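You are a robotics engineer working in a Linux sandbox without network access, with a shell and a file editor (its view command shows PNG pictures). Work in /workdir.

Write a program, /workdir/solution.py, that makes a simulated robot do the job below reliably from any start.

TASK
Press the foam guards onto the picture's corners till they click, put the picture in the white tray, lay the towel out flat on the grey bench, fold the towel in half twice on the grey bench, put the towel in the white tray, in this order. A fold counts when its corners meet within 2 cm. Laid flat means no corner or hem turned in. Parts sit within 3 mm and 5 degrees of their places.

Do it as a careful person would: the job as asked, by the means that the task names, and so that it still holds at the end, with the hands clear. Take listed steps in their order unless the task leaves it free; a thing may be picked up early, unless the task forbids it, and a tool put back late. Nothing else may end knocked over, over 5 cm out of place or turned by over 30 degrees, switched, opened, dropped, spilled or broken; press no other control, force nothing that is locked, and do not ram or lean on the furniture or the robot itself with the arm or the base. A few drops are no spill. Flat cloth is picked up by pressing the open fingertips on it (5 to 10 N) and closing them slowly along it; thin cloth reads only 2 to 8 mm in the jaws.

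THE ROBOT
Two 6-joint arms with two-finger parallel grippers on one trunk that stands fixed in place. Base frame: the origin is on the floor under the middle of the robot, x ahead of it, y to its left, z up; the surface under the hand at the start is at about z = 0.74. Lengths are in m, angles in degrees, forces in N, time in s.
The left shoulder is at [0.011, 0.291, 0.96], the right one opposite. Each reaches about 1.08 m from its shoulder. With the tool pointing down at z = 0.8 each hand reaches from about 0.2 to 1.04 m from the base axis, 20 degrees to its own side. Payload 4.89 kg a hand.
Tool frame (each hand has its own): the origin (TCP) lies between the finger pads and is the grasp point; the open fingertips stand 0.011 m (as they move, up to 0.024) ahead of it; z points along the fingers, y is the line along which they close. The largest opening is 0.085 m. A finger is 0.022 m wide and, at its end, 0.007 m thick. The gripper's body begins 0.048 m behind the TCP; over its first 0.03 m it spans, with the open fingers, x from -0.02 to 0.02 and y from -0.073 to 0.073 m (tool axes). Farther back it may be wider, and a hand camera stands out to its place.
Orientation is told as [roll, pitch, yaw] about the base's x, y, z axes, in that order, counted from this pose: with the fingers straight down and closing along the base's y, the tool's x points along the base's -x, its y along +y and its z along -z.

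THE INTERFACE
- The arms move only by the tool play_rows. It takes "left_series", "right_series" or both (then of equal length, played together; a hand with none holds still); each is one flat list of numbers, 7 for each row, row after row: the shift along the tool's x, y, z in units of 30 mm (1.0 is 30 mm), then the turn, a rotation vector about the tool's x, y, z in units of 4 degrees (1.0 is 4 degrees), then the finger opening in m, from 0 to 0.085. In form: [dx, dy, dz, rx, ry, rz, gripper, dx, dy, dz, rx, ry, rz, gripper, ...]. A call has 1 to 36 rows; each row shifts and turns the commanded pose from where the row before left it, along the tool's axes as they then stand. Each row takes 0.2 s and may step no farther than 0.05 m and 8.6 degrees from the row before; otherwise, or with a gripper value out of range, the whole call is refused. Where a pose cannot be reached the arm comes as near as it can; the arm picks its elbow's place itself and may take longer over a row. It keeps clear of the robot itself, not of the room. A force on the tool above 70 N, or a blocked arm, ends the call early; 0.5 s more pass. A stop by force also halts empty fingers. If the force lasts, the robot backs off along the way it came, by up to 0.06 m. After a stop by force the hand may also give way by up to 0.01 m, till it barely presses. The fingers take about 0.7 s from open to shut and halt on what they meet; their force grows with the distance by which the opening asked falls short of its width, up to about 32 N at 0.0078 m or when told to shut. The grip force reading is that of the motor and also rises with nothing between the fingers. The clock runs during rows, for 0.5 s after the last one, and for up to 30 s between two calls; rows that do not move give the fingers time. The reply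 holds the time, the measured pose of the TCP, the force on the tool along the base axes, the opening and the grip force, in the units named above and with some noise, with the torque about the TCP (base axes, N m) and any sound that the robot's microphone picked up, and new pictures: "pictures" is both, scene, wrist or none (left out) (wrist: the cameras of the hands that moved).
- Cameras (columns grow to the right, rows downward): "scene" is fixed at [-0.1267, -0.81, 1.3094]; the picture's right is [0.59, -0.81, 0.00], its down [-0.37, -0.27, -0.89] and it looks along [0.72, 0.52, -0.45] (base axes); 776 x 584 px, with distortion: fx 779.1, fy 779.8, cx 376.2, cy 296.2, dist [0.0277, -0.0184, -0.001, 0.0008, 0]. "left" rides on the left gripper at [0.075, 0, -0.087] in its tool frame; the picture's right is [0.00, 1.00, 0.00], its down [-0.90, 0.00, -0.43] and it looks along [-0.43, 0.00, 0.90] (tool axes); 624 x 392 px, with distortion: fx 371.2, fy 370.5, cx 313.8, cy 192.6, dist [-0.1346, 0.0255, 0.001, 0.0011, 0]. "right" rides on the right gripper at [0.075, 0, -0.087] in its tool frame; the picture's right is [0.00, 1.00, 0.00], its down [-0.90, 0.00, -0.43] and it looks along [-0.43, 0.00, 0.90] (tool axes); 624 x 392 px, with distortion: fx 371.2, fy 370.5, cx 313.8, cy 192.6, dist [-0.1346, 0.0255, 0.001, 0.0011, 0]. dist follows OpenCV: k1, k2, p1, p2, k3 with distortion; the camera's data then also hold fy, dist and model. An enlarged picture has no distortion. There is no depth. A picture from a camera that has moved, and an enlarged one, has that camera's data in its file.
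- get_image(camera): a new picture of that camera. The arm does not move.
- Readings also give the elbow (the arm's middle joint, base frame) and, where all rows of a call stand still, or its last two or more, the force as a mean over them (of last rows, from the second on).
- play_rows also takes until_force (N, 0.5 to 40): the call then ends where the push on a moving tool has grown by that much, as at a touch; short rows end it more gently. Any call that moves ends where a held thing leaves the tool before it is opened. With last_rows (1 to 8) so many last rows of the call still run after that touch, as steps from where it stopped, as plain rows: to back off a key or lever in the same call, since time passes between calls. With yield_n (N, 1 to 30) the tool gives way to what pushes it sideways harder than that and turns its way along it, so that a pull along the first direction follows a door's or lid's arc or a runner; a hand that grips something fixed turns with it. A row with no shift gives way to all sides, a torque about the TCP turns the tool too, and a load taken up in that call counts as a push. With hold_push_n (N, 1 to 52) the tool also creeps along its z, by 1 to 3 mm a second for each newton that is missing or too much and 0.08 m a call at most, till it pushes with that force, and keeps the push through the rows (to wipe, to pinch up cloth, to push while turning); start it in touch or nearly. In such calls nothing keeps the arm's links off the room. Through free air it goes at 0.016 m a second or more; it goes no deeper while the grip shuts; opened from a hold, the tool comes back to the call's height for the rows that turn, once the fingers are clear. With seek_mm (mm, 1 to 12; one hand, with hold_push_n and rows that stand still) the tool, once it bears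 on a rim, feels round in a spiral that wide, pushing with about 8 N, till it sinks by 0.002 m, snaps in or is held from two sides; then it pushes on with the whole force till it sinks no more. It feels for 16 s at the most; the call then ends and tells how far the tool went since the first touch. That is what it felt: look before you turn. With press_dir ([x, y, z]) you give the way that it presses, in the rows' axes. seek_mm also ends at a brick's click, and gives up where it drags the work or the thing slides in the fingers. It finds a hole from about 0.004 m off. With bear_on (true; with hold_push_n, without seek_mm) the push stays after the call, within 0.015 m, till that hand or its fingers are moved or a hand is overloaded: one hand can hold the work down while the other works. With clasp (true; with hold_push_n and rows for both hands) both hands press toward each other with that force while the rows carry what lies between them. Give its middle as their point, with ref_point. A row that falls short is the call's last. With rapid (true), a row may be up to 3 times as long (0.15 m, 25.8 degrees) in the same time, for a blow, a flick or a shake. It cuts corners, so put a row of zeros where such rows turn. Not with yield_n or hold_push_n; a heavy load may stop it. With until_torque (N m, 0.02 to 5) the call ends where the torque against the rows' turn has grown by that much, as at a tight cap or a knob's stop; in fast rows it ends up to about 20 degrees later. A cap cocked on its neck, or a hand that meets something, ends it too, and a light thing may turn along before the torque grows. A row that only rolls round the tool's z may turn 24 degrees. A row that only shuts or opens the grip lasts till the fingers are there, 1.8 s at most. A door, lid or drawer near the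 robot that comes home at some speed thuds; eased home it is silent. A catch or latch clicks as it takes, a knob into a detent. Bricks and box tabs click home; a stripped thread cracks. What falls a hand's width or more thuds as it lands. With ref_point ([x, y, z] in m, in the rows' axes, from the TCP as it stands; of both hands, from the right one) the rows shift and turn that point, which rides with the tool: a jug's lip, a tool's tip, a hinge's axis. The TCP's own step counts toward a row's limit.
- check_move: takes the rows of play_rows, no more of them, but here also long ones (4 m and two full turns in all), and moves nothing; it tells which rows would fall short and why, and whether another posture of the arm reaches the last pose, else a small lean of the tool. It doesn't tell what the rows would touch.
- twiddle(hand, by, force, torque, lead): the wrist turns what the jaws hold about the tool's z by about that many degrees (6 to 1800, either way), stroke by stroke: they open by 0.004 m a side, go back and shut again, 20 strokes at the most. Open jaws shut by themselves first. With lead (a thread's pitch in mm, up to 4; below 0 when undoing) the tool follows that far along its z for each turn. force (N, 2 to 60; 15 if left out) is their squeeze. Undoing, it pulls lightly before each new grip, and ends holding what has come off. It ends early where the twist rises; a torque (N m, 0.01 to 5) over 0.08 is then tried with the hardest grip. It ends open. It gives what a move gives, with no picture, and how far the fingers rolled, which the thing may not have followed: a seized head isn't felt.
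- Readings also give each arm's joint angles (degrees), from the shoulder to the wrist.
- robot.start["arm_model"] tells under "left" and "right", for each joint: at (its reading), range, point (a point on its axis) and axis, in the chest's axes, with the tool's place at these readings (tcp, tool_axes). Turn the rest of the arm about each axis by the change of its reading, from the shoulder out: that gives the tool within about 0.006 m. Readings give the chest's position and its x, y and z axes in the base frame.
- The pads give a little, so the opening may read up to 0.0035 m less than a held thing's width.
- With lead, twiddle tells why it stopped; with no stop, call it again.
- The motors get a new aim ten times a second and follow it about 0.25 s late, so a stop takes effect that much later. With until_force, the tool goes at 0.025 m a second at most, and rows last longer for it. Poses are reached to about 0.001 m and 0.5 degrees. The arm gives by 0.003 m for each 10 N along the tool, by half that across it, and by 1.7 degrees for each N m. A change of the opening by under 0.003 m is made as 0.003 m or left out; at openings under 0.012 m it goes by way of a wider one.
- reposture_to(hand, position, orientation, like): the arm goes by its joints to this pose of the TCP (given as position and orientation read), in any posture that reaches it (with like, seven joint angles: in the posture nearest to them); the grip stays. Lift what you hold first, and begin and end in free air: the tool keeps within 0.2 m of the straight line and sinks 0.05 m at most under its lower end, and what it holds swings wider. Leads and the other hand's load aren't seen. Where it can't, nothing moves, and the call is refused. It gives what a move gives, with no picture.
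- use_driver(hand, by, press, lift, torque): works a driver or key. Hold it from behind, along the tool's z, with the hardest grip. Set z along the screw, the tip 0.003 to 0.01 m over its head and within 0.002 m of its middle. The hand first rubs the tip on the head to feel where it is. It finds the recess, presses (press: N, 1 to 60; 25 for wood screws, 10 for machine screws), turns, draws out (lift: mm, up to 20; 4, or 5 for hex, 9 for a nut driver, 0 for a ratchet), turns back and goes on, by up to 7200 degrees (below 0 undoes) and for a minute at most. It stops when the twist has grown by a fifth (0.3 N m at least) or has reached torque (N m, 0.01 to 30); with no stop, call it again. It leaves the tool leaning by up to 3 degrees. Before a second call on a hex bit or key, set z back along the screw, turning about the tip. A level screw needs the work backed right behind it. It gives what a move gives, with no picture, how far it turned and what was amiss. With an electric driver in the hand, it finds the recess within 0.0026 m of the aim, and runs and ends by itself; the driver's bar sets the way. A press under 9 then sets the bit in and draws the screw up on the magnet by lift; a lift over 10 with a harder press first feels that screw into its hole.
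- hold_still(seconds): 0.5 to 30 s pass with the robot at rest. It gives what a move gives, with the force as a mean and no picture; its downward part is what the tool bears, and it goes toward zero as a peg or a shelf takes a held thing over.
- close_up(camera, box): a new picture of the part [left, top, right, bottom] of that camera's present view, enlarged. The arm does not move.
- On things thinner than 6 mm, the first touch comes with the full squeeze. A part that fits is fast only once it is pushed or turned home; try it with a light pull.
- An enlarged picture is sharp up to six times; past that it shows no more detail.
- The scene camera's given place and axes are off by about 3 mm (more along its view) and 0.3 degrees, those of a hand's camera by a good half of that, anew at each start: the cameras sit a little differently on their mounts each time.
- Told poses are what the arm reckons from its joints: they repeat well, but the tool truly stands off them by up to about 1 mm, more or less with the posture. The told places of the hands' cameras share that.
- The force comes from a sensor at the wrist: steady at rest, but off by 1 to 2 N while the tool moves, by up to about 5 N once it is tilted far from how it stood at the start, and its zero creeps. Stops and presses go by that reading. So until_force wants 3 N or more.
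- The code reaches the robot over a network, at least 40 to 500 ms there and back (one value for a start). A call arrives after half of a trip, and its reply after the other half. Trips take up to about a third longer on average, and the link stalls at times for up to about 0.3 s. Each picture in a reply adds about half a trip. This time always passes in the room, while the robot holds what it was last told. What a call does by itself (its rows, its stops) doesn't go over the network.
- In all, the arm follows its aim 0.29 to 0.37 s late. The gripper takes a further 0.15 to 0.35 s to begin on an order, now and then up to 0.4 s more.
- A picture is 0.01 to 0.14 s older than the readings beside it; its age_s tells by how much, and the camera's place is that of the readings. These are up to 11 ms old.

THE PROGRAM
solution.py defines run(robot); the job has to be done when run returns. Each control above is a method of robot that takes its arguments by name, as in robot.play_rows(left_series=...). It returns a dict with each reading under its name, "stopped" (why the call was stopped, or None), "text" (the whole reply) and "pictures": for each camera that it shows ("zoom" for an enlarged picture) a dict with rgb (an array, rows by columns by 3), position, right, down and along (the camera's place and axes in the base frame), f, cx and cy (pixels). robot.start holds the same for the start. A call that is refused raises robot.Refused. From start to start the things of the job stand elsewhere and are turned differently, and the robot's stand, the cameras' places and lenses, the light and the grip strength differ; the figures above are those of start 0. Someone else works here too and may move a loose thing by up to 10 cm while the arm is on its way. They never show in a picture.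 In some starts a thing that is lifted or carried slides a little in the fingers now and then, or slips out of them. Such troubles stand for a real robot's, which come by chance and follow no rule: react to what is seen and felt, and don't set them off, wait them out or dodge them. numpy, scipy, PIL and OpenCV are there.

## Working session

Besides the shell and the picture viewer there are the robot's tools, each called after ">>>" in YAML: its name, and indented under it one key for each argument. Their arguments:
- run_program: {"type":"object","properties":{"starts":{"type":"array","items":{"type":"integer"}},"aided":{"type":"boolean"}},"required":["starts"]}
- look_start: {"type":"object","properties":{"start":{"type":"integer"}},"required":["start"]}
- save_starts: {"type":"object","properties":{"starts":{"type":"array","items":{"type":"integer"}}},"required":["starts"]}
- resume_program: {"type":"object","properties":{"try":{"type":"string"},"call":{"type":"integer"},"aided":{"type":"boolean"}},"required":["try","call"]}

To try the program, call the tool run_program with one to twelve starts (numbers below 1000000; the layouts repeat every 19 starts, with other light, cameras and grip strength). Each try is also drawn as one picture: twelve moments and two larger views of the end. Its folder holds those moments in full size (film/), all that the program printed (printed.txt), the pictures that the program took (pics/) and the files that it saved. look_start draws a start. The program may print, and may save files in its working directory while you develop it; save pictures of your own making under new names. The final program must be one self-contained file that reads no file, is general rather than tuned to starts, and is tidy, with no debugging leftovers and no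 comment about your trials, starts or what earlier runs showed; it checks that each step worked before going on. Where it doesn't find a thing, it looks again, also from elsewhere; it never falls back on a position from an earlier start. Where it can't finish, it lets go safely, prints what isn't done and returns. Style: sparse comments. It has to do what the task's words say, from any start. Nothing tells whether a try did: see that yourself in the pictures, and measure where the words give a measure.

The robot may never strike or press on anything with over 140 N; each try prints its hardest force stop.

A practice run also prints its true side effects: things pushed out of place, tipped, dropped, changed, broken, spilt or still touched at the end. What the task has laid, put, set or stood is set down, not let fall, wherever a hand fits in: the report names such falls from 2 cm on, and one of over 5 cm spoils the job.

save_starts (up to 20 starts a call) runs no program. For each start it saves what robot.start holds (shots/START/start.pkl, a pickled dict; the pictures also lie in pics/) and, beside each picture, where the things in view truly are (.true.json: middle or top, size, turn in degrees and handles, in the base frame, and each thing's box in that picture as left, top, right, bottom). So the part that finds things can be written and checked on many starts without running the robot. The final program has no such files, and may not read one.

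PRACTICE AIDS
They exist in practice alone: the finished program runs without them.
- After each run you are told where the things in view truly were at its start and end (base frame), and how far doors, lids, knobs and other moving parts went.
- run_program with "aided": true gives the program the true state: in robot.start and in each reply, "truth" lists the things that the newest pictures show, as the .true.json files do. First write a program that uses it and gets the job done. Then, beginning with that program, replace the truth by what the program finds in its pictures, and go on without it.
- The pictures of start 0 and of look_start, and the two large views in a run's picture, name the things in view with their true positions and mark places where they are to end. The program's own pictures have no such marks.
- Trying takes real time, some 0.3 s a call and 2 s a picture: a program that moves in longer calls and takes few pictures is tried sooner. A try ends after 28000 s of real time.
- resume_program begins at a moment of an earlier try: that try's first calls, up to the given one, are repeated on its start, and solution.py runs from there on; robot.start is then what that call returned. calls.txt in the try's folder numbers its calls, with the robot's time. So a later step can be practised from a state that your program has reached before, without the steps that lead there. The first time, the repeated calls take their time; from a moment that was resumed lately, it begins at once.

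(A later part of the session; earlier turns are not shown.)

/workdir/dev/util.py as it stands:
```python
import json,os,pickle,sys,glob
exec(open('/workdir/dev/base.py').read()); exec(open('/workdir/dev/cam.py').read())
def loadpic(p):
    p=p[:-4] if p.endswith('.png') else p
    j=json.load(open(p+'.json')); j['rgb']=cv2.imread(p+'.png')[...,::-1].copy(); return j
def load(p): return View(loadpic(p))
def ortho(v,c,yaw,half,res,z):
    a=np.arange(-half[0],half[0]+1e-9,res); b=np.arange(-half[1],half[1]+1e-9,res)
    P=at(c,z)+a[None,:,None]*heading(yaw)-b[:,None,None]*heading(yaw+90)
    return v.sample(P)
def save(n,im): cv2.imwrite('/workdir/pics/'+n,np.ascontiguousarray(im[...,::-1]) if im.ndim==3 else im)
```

```bash
cd /workdir; cat dev/soft.py dev/main.py dev/e19.py
```

```text
TIP = 0.0235


def tip_at(p, R, grip=None):
    """The tool pose that puts the shut fingertips at p."""
    return np.asarray(p, float) - TIP * R[:, 2], R, grip


def tilt(R, way, angle):
    """Leans the tool so that the fingers point partly along the way."""
    return turn(np.cross(way, UP), angle) @ R


class Job(Packer):
    """Adds the steps with the towel."""

    def __init__(self, robot):
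        super().__init__(robot)
        self.home, self.clicked = None, set()
        absorb(robot.start)  #D

    def tip(self, h):
        return self.pos[h] + TIP * self.rot[h][:, 2]

    def see_towel(self, z=BENCH + 0.005, views=()):
        """Looks until the towel's whole outline has been in sight."""
        views, spot = list(views), self.towel.centre
        elsewhere = iter([(0.55, self.lane), (0.75, self.lane), (0.6, self.lane - 0.25), (0.6, self.lane + 0.2)])
        for n in range(6):
            if n or not views:
                views.append(self.look('right', at(spot, z), 0.42, 0))
            towel = Cloth(views, (0.6, self.lane), 0.46, z)
            spot = towel.hidden if towel.found else next(elsewhere, None)
            if spot is None or towel.found and n >= 3:
                break
        if not towel.found:
            raise Unfinished('the towel was not found')
        self.towel = towel
        return towel

    def see_lane(self, x, z=BENCH + 0.005):
        """Looks down on the lane with both cameras."""
        self.travel({h: (np.array([x, self.lane + 0.14 * SIDE[h], 1.0]), down(-90 * SIDE[h]), OPEN) for h in HANDS}, pictures='wrist')
        return self.see_towel(z, [self.view(h) for h in HANDS])

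    def pinch(self, spots, opening=0.04):
        """Presses the open fingertips on the cloth and shuts them slowly; tells if every hand holds some."""
        self.travel(PARK | {h: tip_at(at(p, 0.82), R, opening) for h, (p, R) in spots.items()})
        self.go({h: tip_at(at(p, 0.775), R) for h, (p, R) in spots.items()})
        for h, (p, R) in spots.items():
            self.move(h, tip_at(at(p, BENCH - 0.005), R), until_force=4)
        self.go(*[{h: (None, None, w) for h in spots} for w in (*np.arange(opening - 0.006, 0.011, -0.006), 0.0)], hold_push_n=7)
        self.go({h: (self.pos[h] + 0.03 * UP,) for h in spots})
        log('pinch', [(self.gap(h), mm(own()[np.linalg.norm(own() - self.tip(h), axis=1).argmin()] - self.tip(h)), int(np.linalg.norm(own() - self.tip(h), axis=1).argmin())) for h in spots])  #D
        return all(self.gap(h) > 0.0015 for h in spots)

    def let_go(self, hands, opening=0.04):
        """Lowers held cloth until it touches, and opens."""
        self.go({h: tip_at(at(self.tip(h), BENCH + 0.02), self.rot[h]) for h in hands}, until_force=4)
        self.go({h: (None, None, opening) for h in hands} | {'rows': 3}, {h: (at(self.pos[h], 0.88),) for h in hands})

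    def uncover(self):
        """Draws the towel off the board if it reaches the picture or the guards."""
        for _ in range(3):
            cloth = self.towel.chart.P[cv2.erode(self.towel.mask, disc(0.008, self.towel.chart.res)) > 0]
            inside = -beyond(self.board, BOARD_SIZE, cloth)
            over, free = cloth[inside > -0.008], cloth[inside < -0.045]
            if np.sum(inside > 0.004) < 20 or not len(free):
                return
            spot = free[np.argmin(np.linalg.norm(free - over.mean(0), axis=1))]
            way = unit(at(spot - over.mean(0), 0))
            log('uncover', len(over), spot.round(3), way.round(2), mm(own()))  #D
            if self.pinch({'left': (spot, down(wrap(bearing(way), 180)))}):
                reach = np.max((spot - over) @ way) - 0.02
                self.move('left', tip_at(at(spot + 0.3 * reach * way, 0.84), self.rot['left']), tip_at(at(spot + reach * way, 0.82), self.rot['left']), step=0.02)
            self.let_go(['left'])
            self.see_towel(BENCH + 0.01)
            log('uncovered', mm(own()), towel_fact())  #D

    def hem_grips(self, towel):
        for pinches in towel.hems():
            spots = {}
            for h, (p, along) in zip(HANDS, sorted(pinches, key=lambda pinch: -pinch[0] @ heading(80))):
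                spots[h] = (p, down(bearing(along) + 90 * SIDE[h]))
            for flips in itertools.product((0, 180), repeat=2):
                poses = {h: (p, turn(UP, flip) @ R) for (h, (p, R)), flip in zip(spots.items(), flips)}
                clear = all(beyond(self.tray, TRAY_SIZE, p) > 0.05 for p, _ in poses.values())
                if clear and self.room({h: [tip_at(at(p, 0.745), R)] for h, (p, R) in poses.items()}) >= -0.005:
                    return poses, flips
        return None, None

    def drape(self, flips):
        """Lifts the towel by a hem, draws the hem taut and lays the towel toward the robot."""
        def both(x, z, width, lean=0, grip=None, **pace):
            return {h: tip_at((x, self.lane + SIDE[h] * width / 2, z), tilt(down(-0.87 * flip * SIDE[h]), X, lean), grip) for h, flip in zip(HANDS, flips)} | pace

        x = min(0.6, self.front + SHELF_SETBACK - 0.09)
        self.go({h: (at(self.pos[h], 0.95),) for h in HANDS}, both(x, 1.0, 0.18), both(x, 1.165, 0.18))
        self.go(both(x, 1.165, 0.285), until_force=3)
        width = self.pos['left'][1] - self.pos['right'][1] - 0.003
        log('taut %.3f' % width, [self.gap(h) for h in HANDS])  #D
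        out, x = x + 0.18, self.near + 0.01
        self.go(both(out, 1.16, width, 55, step=0.03), both(0.92, 1.16, width, 68, step=0.03), both(0.92, 1.16, width, 68, rows=4),
                both(x + 0.06, 0.79, width, step=0.025), both(x, 0.75, width, step=0.02))
        self.go(both(x, 0.75, width + 0.02, 0, 0.03, rows=3), both(x, 0.746, width + 0.04), both(x, 0.746, 0.33, step=0.01), both(x, 0.83, 0.33))

    def lay_flat(self):
        towel = self.see_towel(BENCH + 0.008)
        for _ in range(7):
            spots, flips = self.hem_grips(towel)
            if spots is None:
                raise Unfinished('the towel shows no two corners to take it by')
            if self.pinch(spots):
                self.drape(flips)
            else:
                self.let_go(HANDS)
            towel = self.see_lane(self.near + 0.22)
            corners = towel.flat()
            if corners is not None and apart(corners.mean(0), (self.near + 0.2, self.lane)) < 0.08:
                return corners
        raise Unfinished('the towel does not lie flat')

    def scoop(self, spots, depth, push, lean, layers):
        """Takes an edge: one finger stays on the cloth that far in while the other slides in under it.
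        A spot is a point on the edge, the way out across the edge and the upright tool's rotation."""
        sin, cos = math.sin(math.radians(lean)), math.cos(math.radians(lean))
        wide, R = (depth + 0.011) / cos, {h: tilt(R, -out, lean) for h, (_, out, R) in spots.items()}

        def inner(opening):
            return BENCH + max(0.002 * layers, (opening + 0.007) * sin)

        def pose(h, opening, z):
            p, out, _ = spots[h]
            return at(p - out * depth, z) + (out * cos - UP * sin) * opening / 2 - tip_lead(opening) * R[h][:, 2]

        z = max(inner(wide) + 0.004, BENCH + LAYER * layers + 0.002)
        self.travel({h: (pose(h, wide, z + 0.06), R[h], wide) for h in spots})
        self.go({h: (pose(h, wide, z),) for h in spots}, step=0.03)
        steps = np.linspace(wide, 0.012, int((wide - 0.012) / 0.004) + 1)
        self.go({h: () for h in spots} | {'rows': 6},
                *[{h: (pose(h, now, inner(now) + z - inner(wide)), None, ask) for h in spots}
                  for now, ask in zip([*steps, 0.002 * layers + 0.002], [*steps[1:], 0.0, 0.0])], hold_push_n=push)
        log('scoop', [(self.gap(h), round(self.tip(h)[2], 4)) for h in spots])  #D
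        return all(self.gap(h) > 0.001 for h in spots)

    def carry_over(self, goals, way, peak, end, lean):
        """Arches the held edge over to the goals and slips the fingers off it."""
        start, R = {h: self.tip(h) for h in goals}, dict(self.rot)
        length = np.mean([apart(start[h], goals[h]) for h in goals])

        def leg(t, z, **pace):
            return {h: tip_at(at(start[h] + (goals[h] - start[h]) * t, z), tilt(R[h], way, -lean * t)) for h in goals} | pace

        self.go(leg(0.03 / length, BENCH + 0.048), leg(0.38, BENCH + peak), leg(0.62, BENCH + peak - 0.005),
                leg(1 - 0.025 / length, end + 0.03), leg(1, end, step=0.012), step=0.022)
        log('held', [self.gap(h) for h in goals])  #D
        self.go({h: (self.pos[h] + 0.006 * way, None, 0.03) for h in goals} | {'rows': 3},
                {h: (self.pos[h] + 0.035 * UP + 0.012 * way,) for h in goals} | {'step': 0.012},
                {h: (at(self.pos[h] + 0.012 * way, 0.9), R[h]) for h in goals})

    def fold_lengthwise(self, corners):
        near_right, far_right, far_left, near_left = corners
        hem, goal = unit(far_left - far_right), unit(near_left - near_right)
        out, way = np.cross(hem, UP), np.cross(UP, goal)
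        spots = {h: (p - SIDE[h] * 0.02 * hem, out, down(bearing(out) - 90 * SIDE[h])) for h, p in zip(HANDS, (far_left, far_right))}
        self.scoop(spots, 0.037, 7, 2, 1)
        self.carry_over({'left': near_left - 0.02 * goal - 0.034 * way, 'right': near_right + 0.028 * goal - 0.036 * way}, way, 0.133, 0.755, 0)
        before = own()  #D
        towel = self.see_lane(self.near + 0.1, BENCH + 0.008)
        log('FOLD1', mm(own()[1] - own()[2]), mm(own()[0] - own()[3]), 'STILL', mm(own() - before), 'seen', mm(towel.corners()[0] - corners[[0, 0, 3, 3]]), towel_fact())  #D
        return towel

    def fold_across(self, corners):
        near_right, _, _, near_left = corners
        way = unit(near_left - near_right)
        along = np.cross(way, UP)
        back = {'left': 0.178, 'right': 0.024}
        self.scoop({h: (near_right + along * back[h], -way, tilt(down(bearing(along)), -along * SIDE[h], 9)) for h in HANDS}, 0.033, 8, 9, 2)
        self.carry_over({h: near_left + along * back[h] - 0.0155 * way for h in HANDS}, way, 0.098, 0.764, 39)
        self.towel.centre = near_left + 0.1 * along - 0.07 * way
        towel = self.see_towel(BENCH + 0.012)
        log('FOLD2', *spread(), 'seen', mm(towel.corners()[0] - near_left), 'c2', mm(own()[np.linalg.norm(own() - near_left, axis=1).argmin()] - near_left), towel_fact())  #D
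        return towel

    def laying(self, R, along):
        """The fingertips' way down onto the picture for a towel held by its near edge, and the way in which it will lie."""
        plans = []
        for yaw in self.frame[2] + np.array([0, 180]):
            end, held = place((*self.frame[:2], yaw), (-0.052, 0.021)), turn(UP, yaw - bearing(along)) @ R
            way = [tip_at(at(end + x * heading(yaw), z), held) for x, z in ((0.16, 1.03), (0.16, 0.97), (0.15, 0.93), (0.03, 0.822), (0, 0.796))]
            plans.append((min(self.ease('right', *way), 0.01) - 1e-5 * abs(wrap(yaw)), way, heading(yaw)))
        return max(plans, key=lambda plan: plan[0])[1:]

    def box_towel(self, towel):
        h = 'right'
        _, _, far_left, near_left = towel.corners()[0]
        along = unit(far_left - near_left)
        self.locate_tray()
        self.locate_frame(h)
        grips = [down(bearing(along) + flip) for flip in (90, -90)]
        R = max(grips, key=lambda R: self.ease(h, *self.laying(tilt(R, along, 27), along)[0], (near_left, tilt(R, along, 27))))
        self.scoop({h: (near_left + 0.047 * np.cross(along, UP), -along, R)}, 0.045, 7, 27, 4)
        start, R = self.tip(h), self.rot[h]
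        self.move(h, *[tip_at(at(start + x * along, z), R) for x, z in ((0.015, 0.79), (0.14, 0.93), (0.17, 1.03))], step=0.025)
        log('lifted', *spread())  #D
        way, lie = self.laying(R, along)
        self.move(h, way[0], (), (), step=0.025)
        if self.watch_tray():
            way, lie = self.laying(R, along)
        self.move(h, *way, step=0.02)
        p = self.pos[h]
        self.move(h, (p - 0.01 * lie, None, 0.04), (), (), (p - 0.02 * lie + 0.04 * UP,), (at(p, 0.93),), step=0.03)
        self.look(h, at(self.tray, 0.78), 0.3, 0)
        log('BOXED', round(bearing(lie)), *spread(bearing(lie)), mm(local((*self.frame[:2], bearing(lie)), own()[2])), towel_fact(), fact(self, 'picture'))  #D
def run(robot):
    job = Job(robot)
    try:
        job.survey()
        job.fit_guards()
        job.slide_board(clearing=True)
        job.box_picture()
        corners = job.lay_flat()
        job.fold_lengthwise(corners)
        job.box_towel(job.fold_across(corners))
        job.restore_board()
    except Unfinished as e:
        print('Not done:', e)
    job.travel(PARK, pictures='both')
import traceback
def run(robot):
    job = Job(robot)
    def attempt(*steps):
        try:
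            for step in steps: step()
        except Unfinished as e: log('FAIL', e); print('FAIL', e)
        except Exception: log('CRASH', traceback.format_exc()[-600:]); print('CRASH')
    def towel():
        corners = job.lay_flat()
        job.fold_lengthwise(corners)
        job.box_towel(job.fold_across(corners))
    attempt(job.survey, job.fit_guards, lambda: job.slide_board(True), job.box_picture, towel)
    attempt(job.restore_board)
    job.travel(PARK, pictures='both')
```

```bash
cd /workdir/runs; for s in 2 17; do echo "== $s"; cut -c1-260 029_start$s/log.txt; done
```

```text
== 2
   4.0 survey 4 front 0.271 [{'yaw': -90.0, 'centre': [0.67, -0.27, 0.74]}] (-0.6 2.1 -0.6) (-0.6 0.3 -0.2) (-1.1 1.0 0.4)
  30.3 mount left 11 [-1.2  1.6  1.7  1.4  0.1  0. ] rms 0.19 ['(-0.1 -1.3 0.3)', '(-2.2 0.9 0.5)', '(-1.8 -1.0 1.2)', '(-0.6 -0.7 0.3)']
  34.2 frame (0.7 -0.5 0.3) loose 4
  41.6 guard [0.97, 0.25, 0.02] (-0.5 -0.8 0.5)
  45.8   ! 12 stopped in row 1 (left hand): the held thing left the tool; the commanded pose is now the measured one
  45.8  grip 0.0612 37.0 [ 1.9 -2.1  2.9] inhand [1, -1, -5]
  48.9  over 0 0.0454 agree 0.41 0.76 over 5.4 inhand [1, 7, 1] (0.3 -7.7 -2.3) seat [1, 0] [-2, 1]
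  51.3  in -13.2 [ 0.4  7.5 16.2] ('true', [0, 9], 25)
  54.6   ! 16 the left tool went since the first touch: [0.0001, 0.0096, 0.0101]
  54.6  seek -28.1 [-3.9 -1.8  8.5] ('true', [-1, 7], 24)
  59.1 frame (0.4 -0.6 0.0) loose 3
  62.0 guard [0.87, 0.34, 0.26] (-0.0 -1.1 0.4)
  66.9 frame (0.8 -0.4 0.1) loose 3
  69.9 guard [0.96, 0.35, 0.24] (-0.2 -1.0 0.3)
  74.8 frame (0.5 -0.4 -0.0) loose 3
  77.6 guard [0.9, 0.34, 0.24] (-0.2 -1.0 0.4)
  78.7   ! 31 stopped in row 1 (left hand): the force on the tool passed its limit at 70 N (the readings are from after the stop); the commanded pose is now the measured one
  82.6 frame (0.5 -0.5 0.2) loose 3
  85.7 guard [0.96, 0.34, 0.18] (-0.3 -1.0 -0.3)
  90.6 frame (0.9 -0.3 0.0) loose 3
  93.6 guard [0.77, 0.36, 0.23] (-0.4 -1.2 -0.3)
  98.5 frame (0.5 -0.4 0.1) loose 3
 101.7 guard [0.77, 0.36, 0.24] (-0.5 -1.3 -0.4)
 106.5 frame (0.5 -0.5 -0.0) loose 3
 109.5 guard [0.78, 0.35, 0.24] (-0.4 -1.4 -0.3)
 114.4 frame (1.0 -0.5 0.2) loose 3
 117.5 guard [0.77, 0.35, 0.23] (-0.1 -1.2 -0.4)
 122.5 frame (1.0 -0.3 0.1) loose 3
 125.6 guard [0.87, 0.35, 0.23] (-0.7 -0.8 -0.0)
 128.9 FAIL not all guards clicked on
== 17
   4.2 survey 4 front 0.219 [{'yaw': -90.0, 'centre': [0.62, -0.17, 0.74]}] (-2.1 -0.6 0.2) (-1.8 -0.0 -0.0) (-3.1 -0.3 0.2)
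  37.4 mount left 15 [ 1.7  0.6  3.8 -1.5 -2.6 -0.4] rms 0.25 ['(-0.8 -1.9 0.3)', '(0.0 -2.6 1.1)', '(-0.1 -0.8 -0.1)', '(0.5 -1.3 0.3)']
  39.5 frame (-0.1 -0.2 -0.0) loose 4
  46.6 guard [0.63, 0.24, -0.03] (0.5 -1.3 0.1)
  52.0  grip 0.0276 39.5 [-0.5 -0.2  1.1] inhand [-2, 0, 0]
  55.2  over 2 0.0472 agree 0.69 0.67 over 2.0 inhand [-2, 0, 2] (-0.1 -2.1 -0.8) seat [0, 0] [-1, -2]
  58.2  in 0.6 [-0.2 -0.3  0.5] ('true', [0, 1], 11)
  60.9   ! 16 the left tool went since the first touch: [-0.0008, 0.0008, -0.009] | stopped in row 3 (left hand): it sank and bears again, or is held from two sides; the commanded pose is now the measured one
  60.9  seek 10.3 [ 0.4 -0.8  2.7] ('true', [0, 1], 1)
  68.9   ! 20 heard: snap
  68.9  press -0.8 True [-7.9  1.4 35. ]
  71.9 frame (-0.2 0.5 -0.3) loose 3
  75.2 guard [0.68, 0.33, 0.19] (0.4 -1.8 0.1)
  80.3  grip 0.0276 39.0 [-1.3  0.1  3.6] inhand [-2, 1, 2]
  84.8  over 1 0.0476 agree 0.53 0.74 over 2.3 inhand [-2, -1, 2] (-2.1 -0.1 1.9) seat [0, 0] [-1, -1]
  87.6  in -0.3 [-0.1 -0.7  1.1] ('true', [2, 1], 11)
  93.3   ! 30 the left tool went since the first touch: [-0.0025, -0.0014, -0.0093] | stopped in row 3 (left hand): it sank and bears again, or is held from two sides; the commanded pose is now the measured one
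  93.3  seek 9.3 [0.  0.8 3.3] ('true', [0, -1], 1)
 101.3   ! 34 heard: snap
 101.3  press -0.9 True [-9.5  1.8 35.5]
 106.3 frame (0.6 0.0 0.4) loose 2
 113.3 guard [0.64, 0.1, -0.11] (-0.1 -2.4 0.2)
 118.5  grip 0.0276 40.1 [-3.   0.7 10. ] inhand [-3, 0, 4]
 122.2   ! 41 left hand out of reach, approached as far as the arm can: row 14 (row 14: joint 6 at its end (1 is at the shoulder); short by 0.005 m and 3.0 degrees)
 122.2  over 3 0.0428 agree 0.52 0.97 over 1.1 inhand [-4, 0, 4] (2.3 -3.9 5.0) seat [0, 1] [1, -1]
 123.7  over 3 0.0476 agree 0.58 0.81 over 1.3 inhand [-4, 0, 3] (3.2 -2.9 0.0) seat [0, 1] [1, 0]
 126.7  in -1.6 [-0.1  0.3  2.2] ('true', [-2, 5], 11)
 140.2   ! 45 left hand out of reach, approached as far as the arm can: row 3 (row 3: joint 6 at its end (1 is at the shoulder); short by 0.0 m and 0.0 degrees) | the left tool went since the first touch: [0.0071, -0.0057, -0.0002]
 140.2  seek -1.3 [3.5 4.1 7.7] ('true', [6, -2], 10)
 142.4  over 3 0.0476 agree 0.58 0.84 over 0.9 inhand [-4, 0, 3] (3.6 -2.4 -0.0) seat [1, 0] [1, -1]
 144.7   ! 47 left hand out of reach, approached as far as the arm can: row 1 (row 1: joint 6 at its end (1 is at the shoulder); short by 0.002 m and 4.0 degrees)
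 146.0  in -2.1 [-0.2  0.1  1.2] ('true', [-3, 1], 11)
 163.5   ! 49 left hand out of reach, approached as far as the arm can: row 3 (row 3: joint 6 at its end (1 is at the shoulder); short by 0.0 m and 0.0 degrees) | the left tool went since the first touch: [0.0013, 0.0036, -0.0005]
 163.5  seek -1.3 [-2.9  4.8  8.6] ('true', [1, 3], 10)
 164.8  over 3 0.0476 agree 0.58 0.73 over 0.9 inhand [-4, 0, 2] (3.0 -2.2 -0.0) seat [5, -1] [2, -2]
 166.1   ! 51 left hand out of reach, approached as far as the arm can: row 1 (row 1: joint 6 at its end (1 is at the shoulder); short by 0.002 m and 3.0 degrees)
 167.5  in -1.9 [-1.5  0.4  1.5] ('true', [1, 1], 10)
 184.4   ! 53 left hand out of reach, approached as far as the arm can: row 3 (row 3: joint 6 at its end (1 is at the shoulder); short by 0.0 m and 0.0 degrees) | the left tool went since the first touch: [-0.0024, 0.0041, -0.0046]
 184.4  seek 3.2 [-0.1 -3.7  1.3] ('true', [-1, 0], 5)
 187.2   ! 55 left hand out of reach, approached as far as the arm can: row 2 (row 2: joint 6 at its end (1 is at the shoulder); short by 0.02 m and 1.0 degrees)
 196.4 frame (-0.2 0.6 0.2) loose 1
 203.3 guard [-0.08, 0.28, 0.13] (-10.2 -9.9 10.1)
 239.5 FAIL no loose guard was found
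```

```bash
cd /workdir/runs; ls 029_start2/pics | head -40; sed -n 8,36p 029_start2/calls.txt | cut -c1-250; cat /tmp/v.py; cat /tmp/tr.py
```

```text
000_left.json
000_left.png
000_right.json
000_right.png
000_scene.json
000_scene.png
001_left.json
001_left.png
001_right.json
001_right.png
002_left.json
002_left.png
002_right.json
002_right.png
003_left.json
003_left.png
005_left.json
005_left.png
006_left.json
006_left.png
008_left.json
008_left.png
009_left.json
009_left.png
011_left.json
011_left.png
012_left.json
012_left.png
017_left.json
017_left.png
023_left.json
023_left.png
025_left.json
025_left.png
026_left.json
026_left.png
031_left.json
031_left.png
032_left.json
032_left.png
8 34.2 s play_rows
9 41.6 s play_rows
10 42.6 s play_rows
11 44.0 s play_rows
12 45.8 s play_rows
13 48.9 s play_rows
14 50.2 s play_rows
15 51.3 s play_rows
16 54.6 s play_rows
17 55.8 s play_rows
18 57.4 s play_rows
19 59.1 s play_rows
20 62.0 s play_rows
21 63.0 s play_rows
22 64.0 s play_rows
23 65.2 s play_rows
24 66.9 s play_rows
25 69.9 s play_rows
26 71.0 s play_rows
27 72.0 s play_rows
28 73.1 s play_rows
29 74.8 s play_rows
30 77.6 s play_rows
31 78.7 s play_rows
32 79.8 s play_rows
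33 80.9 s play_rows
34 82.6 s play_rows
35 85.7 s play_rows
36 86.7 s play_rows
exec(open('/workdir/dev/util.py').read())
# v.py run:start:index:cam ... -> plain montage
ims=[]
for a in sys.argv[2:]:
    run,s,k,cam=a.split(':'); fs=sorted(glob.glob(f'/workdir/runs/{run}_start{s}/pics/*_{cam}.png'))
    for kk in k.split(','):
        im=cv2.resize(cv2.imread(fs[int(kk)])[...,::-1],(468,294),interpolation=cv2.INTER_AREA).copy(); cv2.putText(im,f'{s} {os.path.basename(fs[int(kk)])[:-4]}',(4,18),0,0.5,(255,255,0),2); ims.append(im)
n=int(sys.argv[1])
while len(ims)%n: ims.append(ims[0]*0)
save('m.png',np.vstack([np.hstack(ims[i:i+n]) for i in range(0,len(ims),n)]))
import json,sys,numpy as np
# tr.py run start name [t0 t1]: changes of truth
L=[json.loads(l) for l in open(f'/workdir/runs/{sys.argv[1]}_start{sys.argv[2]}/truth.jsonl')]; last=None
t0,t1=(float(sys.argv[4]),float(sys.argv[5])) if len(sys.argv)>4 else (0,1e9)
for l in L:
    cur=[(t['centre'],t.get('yaw'),t.get('tilt')) for t in l['truth'] if t['name']==sys.argv[3] and 'centre' in t]
    if cur and cur!=last and t0<=l['t']<=t1:
        print(l['t'],l['n'],[c for c in cur if not last or c not in last])
    if cur: last=cur
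```

```bash
cd /workdir; python3 /tmp/tr.py 029 2 'corner guard' 30 100 | cut -c1-250; head -c 2500 runs/029_start2/truth.jsonl
```

```text
45.8 12 [([0.654, 0.176, 0.772], -176.0, 22)]
48.9 13 [([0.664, 0.03, 0.797], 178.0, 52)]
50.2 14 [([0.664, 0.028, 0.797], 180.0, 53)]
51.3 15 [([0.664, 0.03, 0.798], 180.0, 61)]
54.6 16 [([0.663, 0.027, 0.797], 178.0, 90)]
55.8 17 [([0.664, 0.025, 0.797], 178.0, 88)]
57.4 18 [([0.661, -0.021, 0.823], 178.0, 90)]
59.1 19 [([0.624, -0.028, 0.926], 178.0, 90)]
62.0 20 [([0.647, 0.069, 0.804], 178.0, 90)]
63.0 21 [([0.647, 0.068, 0.777], 178.0, 89)]
64.0 22 [([0.648, 0.068, 0.778], 178.0, 90)]
65.2 23 [([0.647, 0.067, 0.81], 178.0, 90)]
66.9 24 [([0.623, -0.031, 0.926], 178.0, 90)]
69.9 25 [([0.647, 0.067, 0.805], 178.0, 90)]
71.0 26 [([0.647, 0.067, 0.777], 178.0, 89)]
72.0 27 [([0.647, 0.067, 0.778], 178.0, 89)]
73.1 28 [([0.646, 0.067, 0.809], 178.0, 90)]
74.8 29 [([0.624, -0.03, 0.926], 178.0, 90)]
77.6 30 [([0.648, 0.069, 0.805], 178.0, 90)]
78.7 31 [([0.648, 0.069, 0.778], 178.0, 90), ([0.651, 0.104, 0.763], 178.0, 0)]
80.9 33 [([0.647, 0.069, 0.809], 178.0, 90)]
82.6 34 [([0.623, -0.03, 0.926], 178.0, 90)]
85.7 35 [([0.646, 0.069, 0.804], 178.0, 90)]
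86.7 36 [([0.647, 0.068, 0.777], 178.0, 89)]
87.8 37 [([0.647, 0.069, 0.778], 178.0, 90)]
88.8 38 [([0.647, 0.068, 0.811], 178.0, 92)]
90.6 39 [([0.623, -0.031, 0.925], 178.0, 89)]
93.6 40 [([0.648, 0.07, 0.804], 178.0, 89)]
94.6 41 [([0.647, 0.069, 0.777], 178.0, 87)]
95.7 42 [([0.648, 0.07, 0.778], 178.0, 88)]
96.8 43 [([0.646, 0.069, 0.809], 178.0, 90)]
98.5 44 [([0.622, -0.03, 0.926], 178.0, 90)]
{"t": 0.0, "n": 0, "truth": [{"name": "corner guard", "centre": [0.655, 0.179, 0.763], "size": [0.048, 0.048, 0.019], "yaw": 177.0, "tilt": 0, "foot_top_z": [0.754, 0.773]}, {"name": "corner guard", "centre": [0.651, 0.103, 0.763], "size": [0.048, 0.048, 0.019], "yaw": 177.0, "tilt": 0, "foot_top_z": [0.754, 0.773]}, {"name": "corner guard", "centre": [0.555, 0.184, 0.763], "size": [0.048, 0.048, 0.019], "yaw": 177.0, "tilt": 0, "foot_top_z": [0.754, 0.773]}, {"name": "corner guard", "centre": [0.551, 0.108, 0.763], "size": [0.048, 0.048, 0.019], "yaw": 177.0, "tilt": 0, "foot_top_z": [0.754, 0.773]}, {"name": "picture", "centre": [0.595, -0.022, 0.764], "size": [0.17, 0.13, 0.02], "yaw": 177.0, "tilt": 0, "foot_top_z": [0.754, 0.774]}, {"name": "white tray", "top": [0.458, -0.547, 0.744], "size": [0.22, 0.28], "yaw": -91.0}, {"name": "towel", "centre": [0.43, -0.212, 0.763], "corners": [[0.292, -0.238, 0.743], [0.449, -0.314, 0.743], [0.52, -0.257, 0.766], [0.443, -0.078, 0.743]], "top_z": 0.803, "own_corners": [[0.391, -0.238, 0.743], [0.492, -0.301, 0.743], [0.443, -0.078, 0.743], [0.292, -0.238, 0.743]], "lies_open": 0.25}, {"name": "grey bench", "top": [0.67, -0.27, 0.74], "size": [1.58, 0.8], "yaw": -90.0}, {"name": "picture board", "centre": [0.599, 0.056, 0.749], "size": [0.22, 0.34, 0.019], "yaw": 177.0, "tilt": 0, "foot_top_z": [0.74, 0.759]}, {"name": "white tray",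 "centre": [0.458, -0.547, 0.767], "size": [0.23, 0.29, 0.055], "yaw": -91.0, "tilt": 0, "foot_top_z": [0.74, 0.795]}]}
{"t": 2.0, "n": 1, "truth": [{"name": "corner guard", "centre": [0.655, 0.179, 0.763], "size": [0.048, 0.048, 0.019], "yaw": 177.0, "tilt": 0, "foot_top_z": [0.754, 0.773]}, {"name": "corner guard", "centre": [0.651, 0.103, 0.763], "size": [0.048, 0.048, 0.019], "yaw": 177.0, "tilt": 0, "foot_top_z": [0.754, 0.773]}, {"name": "corner guard", "centre": [0.555, 0.184, 0.763], "size": [0.048, 0.048, 0.019], "yaw": 177.0, "tilt": 0, "foot_top_z": [0.754, 0.773]}, {"name": "corner guard", "centre": [0.551, 0.108, 0.763], "size": [0.048, 0.048, 0.019], "yaw": 177.0, "tilt": 0, "foot_top_z": [0.754, 0.773]}, {"name": "picture", "centre": [0.595, -0.022, 0.764], "size": [0.17, 0.13, 0.02], "yaw": 177.0, "tilt": 0, "foot_top_z": [0.754, 0.774]}, {"name": "white tray", "top": [0.458, -0.547, 0.744], "size": [0.22, 0.28], "yaw": -91.0}, {"name": "towel", "centre": [0.43, -0.212, 0.763], "corners": [[0.292, -0.238, 0.743], [0.449, -0.314, 0.743], [0.52, -0.257, 0.766], [0.443, -0
```

```bash
cd /workdir; python3 /tmp/v.py 3 029:2:7,8,9,10,11,12:left
```

```text
(no output)
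```

View /workdir/pics/m.png

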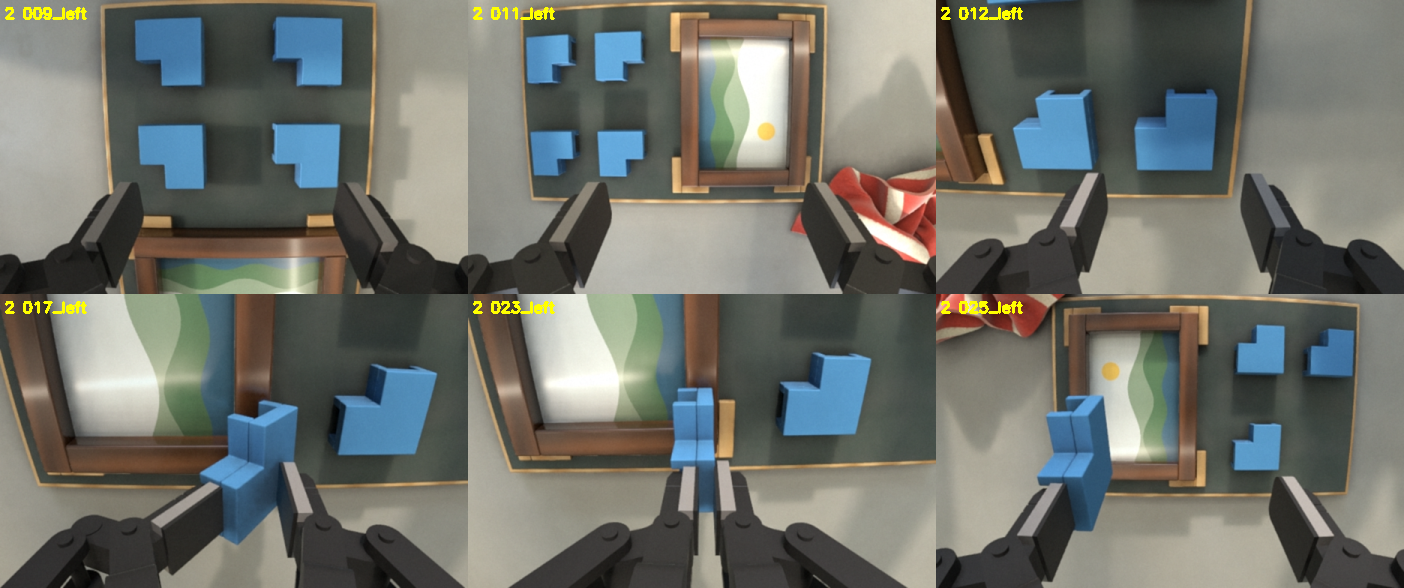

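```bash
cd /workdir/runs; for s in 3 4 5 6 11 12 13 14 15 16; do echo "== $s"; grep -E "grip|70 N|left the tool|out of reach|seek| in " 029_start$s/log.txt | awk '$1<260' | cut -c1-125 | grep -v "since the first" | grep -vE " in (7|8|9|10|6)\."; done; ls 029_start3; cat 029_start12/printed.txt | tail -5
```

```text
== 3
  47.7  grip 0.0281 35.7 [-0.8  0.5 10.2] inhand [1, 0, 4]
  79.3  grip 0.0281 38.1 [-2.6  1.2  6.5] inhand [-1, 1, 3]
  86.4  in -0.0 [-0.2  0.4 -0.2] ('true', [-1, 0], 9)
  94.8  seek 8.7 [-0.3  0.4  3.1] ('true', [0, 1], 1)
 112.8  grip 0.0281 37.5 [-0.4  0.   1.1] inhand [0, -1, 0]
 122.2  in 0.5 [0.5 0.  2. ] ('true', [2, -1], 11)
 131.9  seek 10.7 [-0.7  0.6  2.8] ('true', [1, 1], 1)
 151.8  grip 0.0277 38.3 [-1.5 -1.4  6.3] inhand [-2, 0, 4]
 159.1  in -0.9 [-0.2  0.2  1.9] ('true', [3, 0], 10)
 164.7  seek 10.2 [-1.1  0.4  3. ] ('true', [-1, -1], -1)
== 4
  74.8  grip 0.0272 40.7 [-0.3 -0.6  0.7] inhand [-1, 0, 0]
  80.8  in 1.1 [-0.3  0.2  0.8] ('true', [1, -1], 10)
  83.6  seek 6.7 [0.3 0.4 3. ] ('true', [1, 0], 4)
 102.3  grip 0.0275 40.4 [-1.2 -0.4  2. ] inhand [2, 1, -1]
 109.8  in 2.5 [ 0.1 -1.   1.7] ('true', [0, 0], 13)
 115.4  seek 11.2 [ 0.4 -2.1  2.9] ('true', [0, -1], 4)
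 136.8  grip 0.0275 37.2 [-0.1 -0.7  0.3] inhand [0, 1, 0]
 144.6  in 0.1 [-0.5 -2.3  1.4] ('true', [0, 2], 11)
 147.6  seek 10.0 [-0.4 -0.3  1.7] ('true', [0, 1], 1)
 177.2  grip 0.0272 41.0 [-0.6 -0.9  0.7] inhand [0, 0, 0]
== 5
  85.4  grip 0.0288 28.8 [-1.  -0.2  2. ] inhand [1, 0, 2]
 113.2  grip 0.0283 29.0 [-1.4  0.4  0.7] inhand [1, -1, 0]
 121.5  in 1.3 [-0.7  0.2 -0.2] ('true', [0, -1], 9)
 140.0  seek 10.4 [-1.5 -3.2 10.7] ('true', [0, 0], 0)
 172.7  grip 0.0283 28.5 [-0.1 -0.4  0.9] inhand [3, 0, 0]
 183.0  in 2.8 [ 1.  -0.5  1.7] ('true', [1, 1], 10)
 188.1  seek 8.3 [-0.2  0.1  1.4] ('true', [-1, 0], 5)
 212.1   ! 65 stopped in row 1 (left hand): the held thing left the tool; the commanded pose is now the measured one
 212.1  grip 0.0652 19.8 [ 0.  -0.1 -0.1] inhand [1, 0, -8]
 221.5   ! 68 stopped in row 1 (left hand): the held thing left the tool; the commanded pose is now the measured one
 239.7  grip 0.0288 27.7 [-0.7  0.1  3.1] inhand [1, 0, 0]
 247.2  in 2.2 [0.5 0.1 2.1] ('true', [3, 0], 11)
 252.7  seek 12.5 [-0.4  0.2  3.6] ('true', [1, 1], 1)
== 6
  55.1  grip 0.0284 29.4 [-0.1 -0.1  0.3] inhand [-1, 0, 0]
  69.6  seek 6.8 [0.5 1.7 2.1] ('true', [0, 0], 3)
  93.0  grip 0.0288 28.8 [-0.8  1.4  5.7] inhand [0, 0, 4]
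  99.3  in 1.4 [ 0.8 -0.1  1.8] ('true', [0, 0], 10)
 102.0  seek 11.4 [-0.6 -1.4  3.5] ('true', [0, 0], -1)
 124.2  grip 0.0288 30.7 [-2.7 -1.   8.5] inhand [1, 0, 4]
 152.3  grip 0.0284 29.7 [-1.9  0.4  7.8] inhand [0, 0, 4]
== 11
 136.6   ! 40 stopped in row 1 (left hand): the held thing left the tool; the commanded pose is now the measured one
 136.6  grip 0.0312 33.9 [ 0.7 -0.6  1. ] inhand [-1, 0, 3]
 142.7  in 2.0 [-0.8  0.6  0.8] ('true', [1, 0], 10)
 146.0  seek 11.9 [-0.9 -0.3  2.3] ('true', [1, 0], -1)
 164.4  grip 0.0281 33.9 [ 0.1 -0.1  3.7] inhand [-1, 0, 2]
 171.7  in 1.2 [ 0.1 -0.6  1.6] ('true', [3, -1], 11)
 177.2  seek 11.2 [-0.4 -0.1  4.2] ('true', [0, 0], 1)
 201.4  grip 0.0283 34.1 [0.7 0.2 0.1] inhand [-3, 0, 0]
 208.5  in -4.6 [ 0.4 -0.3  1.8] ('true', [6, 0], 11)
 216.2  seek 4.3 [-0.2  0.   1.6] ('true', [1, 0], 2)
 220.1  in -1.5 [-2.7 -0.9  0.5] ('true', [0, -1], 9)
 223.1  seek 6.1 [-1.   1.   2.7] ('true', [0, 0], 2)
 243.5  grip 0.0288 29.2 [-1.6 -2.2  6.3] inhand [-1, 0, 4]
 253.0  in -0.2 [-0.1 -0.4  1.7] ('true', [-2, 2], 10)
 257.5  seek 9.7 [-0.3  0.4  5. ] ('true', [0, -1], 1)
== 12
  53.8   ! 13 stopped in row 1 (left hand): the force on the tool passed its limit at 70 N (the readings are from after the s
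  53.8  grip 0.0283 34.0 [0.3 0.9 3.5] inhand [4, 1, 0]
  61.5  in 2.5 [0.4 0.5 2.1] ('true', [1, -1], 13)
  75.9  seek 12.8 [-0.9  0.6  4.5] ('true', [-1, 1], 3)
 101.7  grip 0.0281 37.7 [1.1 0.2 0.6] inhand [2, 0, 0]
 110.6  in 3.2 [ 0.9 -0.2  1.9] ('true', [0, 3], 12)
 128.3  seek 3.6 [0.3 2.8 7.4] ('true', [4, 6], 12)
 133.4  in 3.8 [0.3 0.1 1.4] ('true', [-1, 4], 12)
 151.1  seek 3.9 [-1.1  3.3  7.9] ('true', [3, 6], 12)
 155.9  in 3.2 [0.6 0.4 1.6] ('true', [1, 5], 12)
 173.5  seek 3.6 [1.6 3.8 9.3] ('true', [4, 7], 12)
 178.5  in 3.6 [0.7 0.6 1.3] ('true', [0, 4], 12)
 196.1  seek 3.7 [1.  4.2 7.1] ('true', [4, 6], 12)
 216.1  grip 0.0276 36.6 [0.3 1.3 3.2] inhand [1, 0, 2]
 223.5  in 1.3 [0.8 0.7 0.3] ('true', [-1, 0], 9)
 232.6  seek 9.4 [1.2 0.6 3.1] ('true', [0, 0], 1)
 255.0  grip 0.0276 37.8 [0.8 2.  2.4] inhand [0, 0, 0]
== 13
  46.0   ! 13 stopped in row 1 (left hand): the force on the tool passed its limit at 70 N (the readings are from after the s
  46.0  grip 0.0294 32.6 [-1.9  0.9  8.4] inhand [0, 0, 4]
  52.1  in 0.8 [-0.2 -0.2  1.5] ('true', [-1, -3], 10)
  58.3  seek 10.6 [-0.9  0.6  3.2] ('true', [0, 0], 1)
  76.5   ! 27 stopped in row 1 (left hand): the held thing left the tool; the commanded pose is now the measured one
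  76.5  grip 0.0272 43.3 [0.4 0.3 1.6] inhand [0, 0, 3]
  84.0  in 3.0 [-0.1  0.7  1. ] ('true', [0, -2], 10)
  87.1  seek 11.6 [-0.7 -0.5  3.7] ('true', [0, 1], 1)
 109.5  grip 0.0275 43.4 [-0.7 -1.2  2.7] inhand [-4, 0, 0]
 117.2  in -4.7 [0.2 0.1 1.9] ('true', [-3, -3], 11)
 124.1  seek 5.5 [0.1 0.  2.4] ('true', [0, 0], 1)
 143.0  grip 0.0275 36.4 [0.  0.  0.4] inhand [0, 0, 1]
 153.3  in 3.4 [-1.  -0.7  1. ] ('true', [1, 0], 10)
 156.4  seek 12.8 [-1.6  0.2  2.5] ('true', [0, 1], 1)
== 14
  52.4   ! 13 stopped in row 1 (left hand): the held thing left the tool; the commanded pose is now the measured one
  52.4  grip 0.0276 39.6 [-0.1 -0.1  3.7] inhand [-2, 8, 2]
  58.7  in 0.2 [ 0.  -0.2  1.4] ('true', [-1, 4], 11)
  76.2  seek 1.7 [-3.4  1.9  7.9] ('true', [-1, 5], 10)
  80.5  in 0.7 [-0.3 -0.5  1.8] ('true', [1, 2], 11)
  86.0  seek 12.2 [ 0.2 -2.1  1.5] ('true', [-1, 0], 0)
 109.9  grip 0.0276 40.2 [ 0.3 -0.7  0.7] inhand [-1, 0, -1]
 117.7  in 1.7 [-1.  -1.   1.5] ('true', [1, 0], 10)
 120.7  seek 7.2 [ 0.2 -1.8  2.3] ('true', [0, 1], 4)
 141.6   ! 45 stopped in row 1 (left hand): the force on the tool passed its limit at 70 N (the readings are from after the s
 141.6  grip 0.0328 30.9 [ 0.  -0.5  0. ] inhand [-2, 5, 4]
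 151.7  in 1.1 [-0.3 -0.3  1.9] ('true', [2, 2], 10)
 157.2  seek 12.0 [ 0.3 -0.9  2.3] ('true', [0, -1], 0)
 178.8  grip 0.0276 39.7 [-0.4 -0.4  1.8] inhand [-2, 0, 0]
 186.6  in 0.8 [-0.1  0.   2.1] ('true', [3, 0], 10)
 203.9  seek 10.1 [-1.2  0.   2.7] ('true', [-1, 0], 1)
== 15
 126.9  grip 0.0292 25.0 [-1.5  0.8  6.8] inhand [0, 0, 3]
 133.6  in 1.9 [-0.8 -0.7  0.3] ('true', [0, 1], 10)
 137.0  seek 12.5 [-0.1 -0.7  2.3] ('true', [0, 0], -1)
 160.6  grip 0.0292 25.0 [-1.   0.2  0.6] inhand [-2, 0, -1]
 168.6  in 4.8 [-0.1 -0.3  1.4] ('true', [0, 0], 5)
 184.7  seek 5.2 [-1.3 -0.3  2.3] ('true', [0, 0], 4)
 204.5   ! 67 stopped in row 1 (left hand): the held thing left the tool; the commanded pose is now the measured one
 204.5  grip 0.034 20.5 [-0.3 -0.4 -0.2] inhand [0, 0, -1]
 230.6  seek 7.8 [-7.3 -1.5  9.3] ('true', [0, 0], 4)
 254.9  grip 0.0292 24.7 [-1.   0.3  1.4] inhand [-2, 0, 0]
== 16
  75.9  grip 0.0293 23.8 [0.  0.2 0.1] inhand [-1, -1, 0]
  82.6  in 0.6 [ 0.2 -0.4  1.1] ('true', [-2, 0], 10)
  88.6  seek 10.3 [-0.2 -0.5  3.5] ('true', [-1, 0], 1)
 107.6  grip 0.0293 23.3 [-0.1  0.2  2.6] inhand [-3, -1, 1]
 115.5  in 1.4 [ 0.8 -0.4  0.1] ('true', [-1, -3], 10)
 120.9  seek 11.3 [ 0.8 -0.1  2.7] ('true', [1, 0], 1)
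 143.6  grip 0.0295 21.4 [-0.4 -0.1 -0.1] inhand [-4, 0, 0]
 151.2  in -2.6 [0.3 0.  1.4] ('true', [-2, 0], 11)
 158.7  seek 7.6 [0.6 0.1 1.5] ('true', [-1, 0], 1)
 177.2  grip 0.0293 24.0 [ 0.  -0.3  0.1] inhand [0, 0, -1]
 187.0  in 4.6 [ 0.7 -0.2  1.7] ('true', [2, -3], 10)
 192.6  seek 10.9 [0.3 0.5 1.5] ('true', [0, 1], 4)
calls.txt
film
film.png
log.txt
pics
printed.txt
solution.py
truth.jsonl
FAIL the towel does not lie flat
```

```bash
cd /workdir/runs; for d in $(ls -d 0*_start* | awk -F_ '!s[$1]++'); do n=$(grep -n "def take_guard" $d/solution.py 2>/dev/null| cut -d: -f1); [ -n "$n" ] && { echo "$d: $(sed -n "$n,+26p" $d/solution.py | grep -E "None, None, (0\.0[0-5]?[0-9]*|w)\)" | head -2 | tr -s ' ' | tr '\n' ';' | cut -c1-200)"; r=${d%%_*}; cat ${r}_*/log.txt | grep -E "^ *[0-9.]+  grip " | awk '{printf "%s/%s ", $3,$4}' | cut -c1-420; echo; echo "   stops: $(cat ${r}_*/log.txt | grep -cE '70 N') left: $(cat ${r}_*/log.txt | grep -cE 'left the tool')"; }; done
```

```text
020_start0:  self.move(h, (None, None, 0.04)); self.move(h, (None, None, 0.062), (p + 0.06 * UP,));

   stops: 0 left: 1
021_start0:  self.move(h, (None, None, 0.04)); self.move(h, (None, None, 0.062), (p + 0.06 * UP,));
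0.0413/3.0 0.0406/2.7 0.0413/2.8 0.0406/2.6 0.0413/2.2 0.0413/2.6 0.0406/2.1 0.0413/2.2 0.0413/2.9 0.0406/3.5 0.0413/2.6 0.0406/2.6 0.0409/3.3 0.0403/0.1 0.0409/3.0 0.0409/3.6 0.044/0.8 0.0409/3.0 0.0395/0.0 0.0409/2.2 0.0409/2.7 0.0409/2.9 0.0409/2.9 0.0445/0.3 

   stops: 0 left: 6
022_start0:  self.move(h, (None, None, 0.028)); self.move(h, (None, None, 0.062), (p + 0.06 * UP,));
0.0323/12.1 0.032/13.4 0.0333/13.2 0.032/13.3 0.032/13.2 0.0311/14.9 0.0311/13.9 0.0316/14.0 

   stops: 124 left: 0
023_start104:  self.move(h, (None, None, 0.028)); self.move(h, (None, None, 0.062), (p + 0.06 * UP,));

   stops: 0 left: 0
024_start0:  self.move(h, (None, None, 0.05), (p + 0.0005 * UP, None, 0.044), (p + 0.001 * UP, None, 0.04)); self.move(h, (None, None, 0.062), (p + 0.06 * UP,));
0.0378/4.7 0.0378/5.1 0.0378/5.1 0.0429/18.6 0.0311/15.9 0.0364/5.3 0.0367/5.9 0.0367/5.8 

   stops: 0 left: 2
025_start15:  self.move(h, (None, None, 0.05), (p + 0.0005 * UP, None, 0.044), (p + 0.001 * UP, None, 0.04)); self.move(h, (None, None, 0.062), (p + 0.06 * UP,));
0.0376/4.8 0.0381/4.1 0.0381/3.7 0.0381/4.3 0.0376/4.9 0.0381/4.3 0.0381/4.3 0.0381/4.1 0.0381/4.3 0.0308/15.0 0.0308/17.1 0.0367/8.7 0.0308/17.4 0.0364/5.6 0.0367/5.6 

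   stops: 0 left: 6
026_start0:  self.move(h, (None, None, 0.05), (p + 0.0005 * UP, None, 0.044), (p + 0.001 * UP, None, 0.04)); self.move(h, (None, None, 0.062), (p + 0.06 * UP,));

   stops: 0 left: 0
027_start15:  self.move(h, (None, None, 0.05), (p + 0.0005 * UP, None, 0.044), (p + 0.001 * UP, None, 0.04)); self.move(h, (None, None, 0.062), (p + 0.06 * UP,));

   stops: 0 left: 0
028_start12:  self.move(h, (None, None, 0.0)); self.move(h, (None, None, 0.062), (p + 0.06 * UP,));
0.0276/36.8 0.0/14.4 0.0213/0.2 0.0292/23.1 0.0304/21.5 0.0287/24.9 0.0296/21.7 0.0324/33.4 0.0274/43.6 0.0277/38.9 0.0274/43.5 0.0277/37.4 0.0277/38.7 0.0277/39.1 0.0277/36.9 

   stops: 1 left: 4
029_start11:  self.move(h, (None, None, 0.0)); self.move(h, (None, None, 0.062), (p + 0.06 * UP,));
0.0312/33.9 0.0281/33.9 0.0283/34.1 0.0288/29.2 0.0283/34.0 0.0281/37.7 0.0276/36.6 0.0276/37.8 0.0276/38.2 0.0294/32.6 0.0272/43.3 0.0275/43.4 0.0275/36.4 0.0276/39.6 0.0276/40.2 0.0328/30.9 0.0276/39.7 0.0292/25.0 0.0292/25.0 0.034/20.5 0.0292/24.7 0.0293/23.8 0.0293/23.3 0.0295/21.4 0.0293/24.0 0.0276/39.5 0.0276/39.0 0.0276/40.1 0.0612/37.0 0.0281/35.7 0.0281/38.1 0.0281/37.5 0.0277/38.3 0.0272/40.7 0.0275/40.4 0

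   stops: 5 left: 13cat: '026_*/log.txt': No such file or directory
cat: '026_*/log.txt': No such file or directory
cat: '026_*/log.txt': No such file or directory
cat: '027_*/log.txt': No such file or directory
cat: '027_*/log.txt': No such file or directory
cat: '027_*/log.txt': No such file or directory
```

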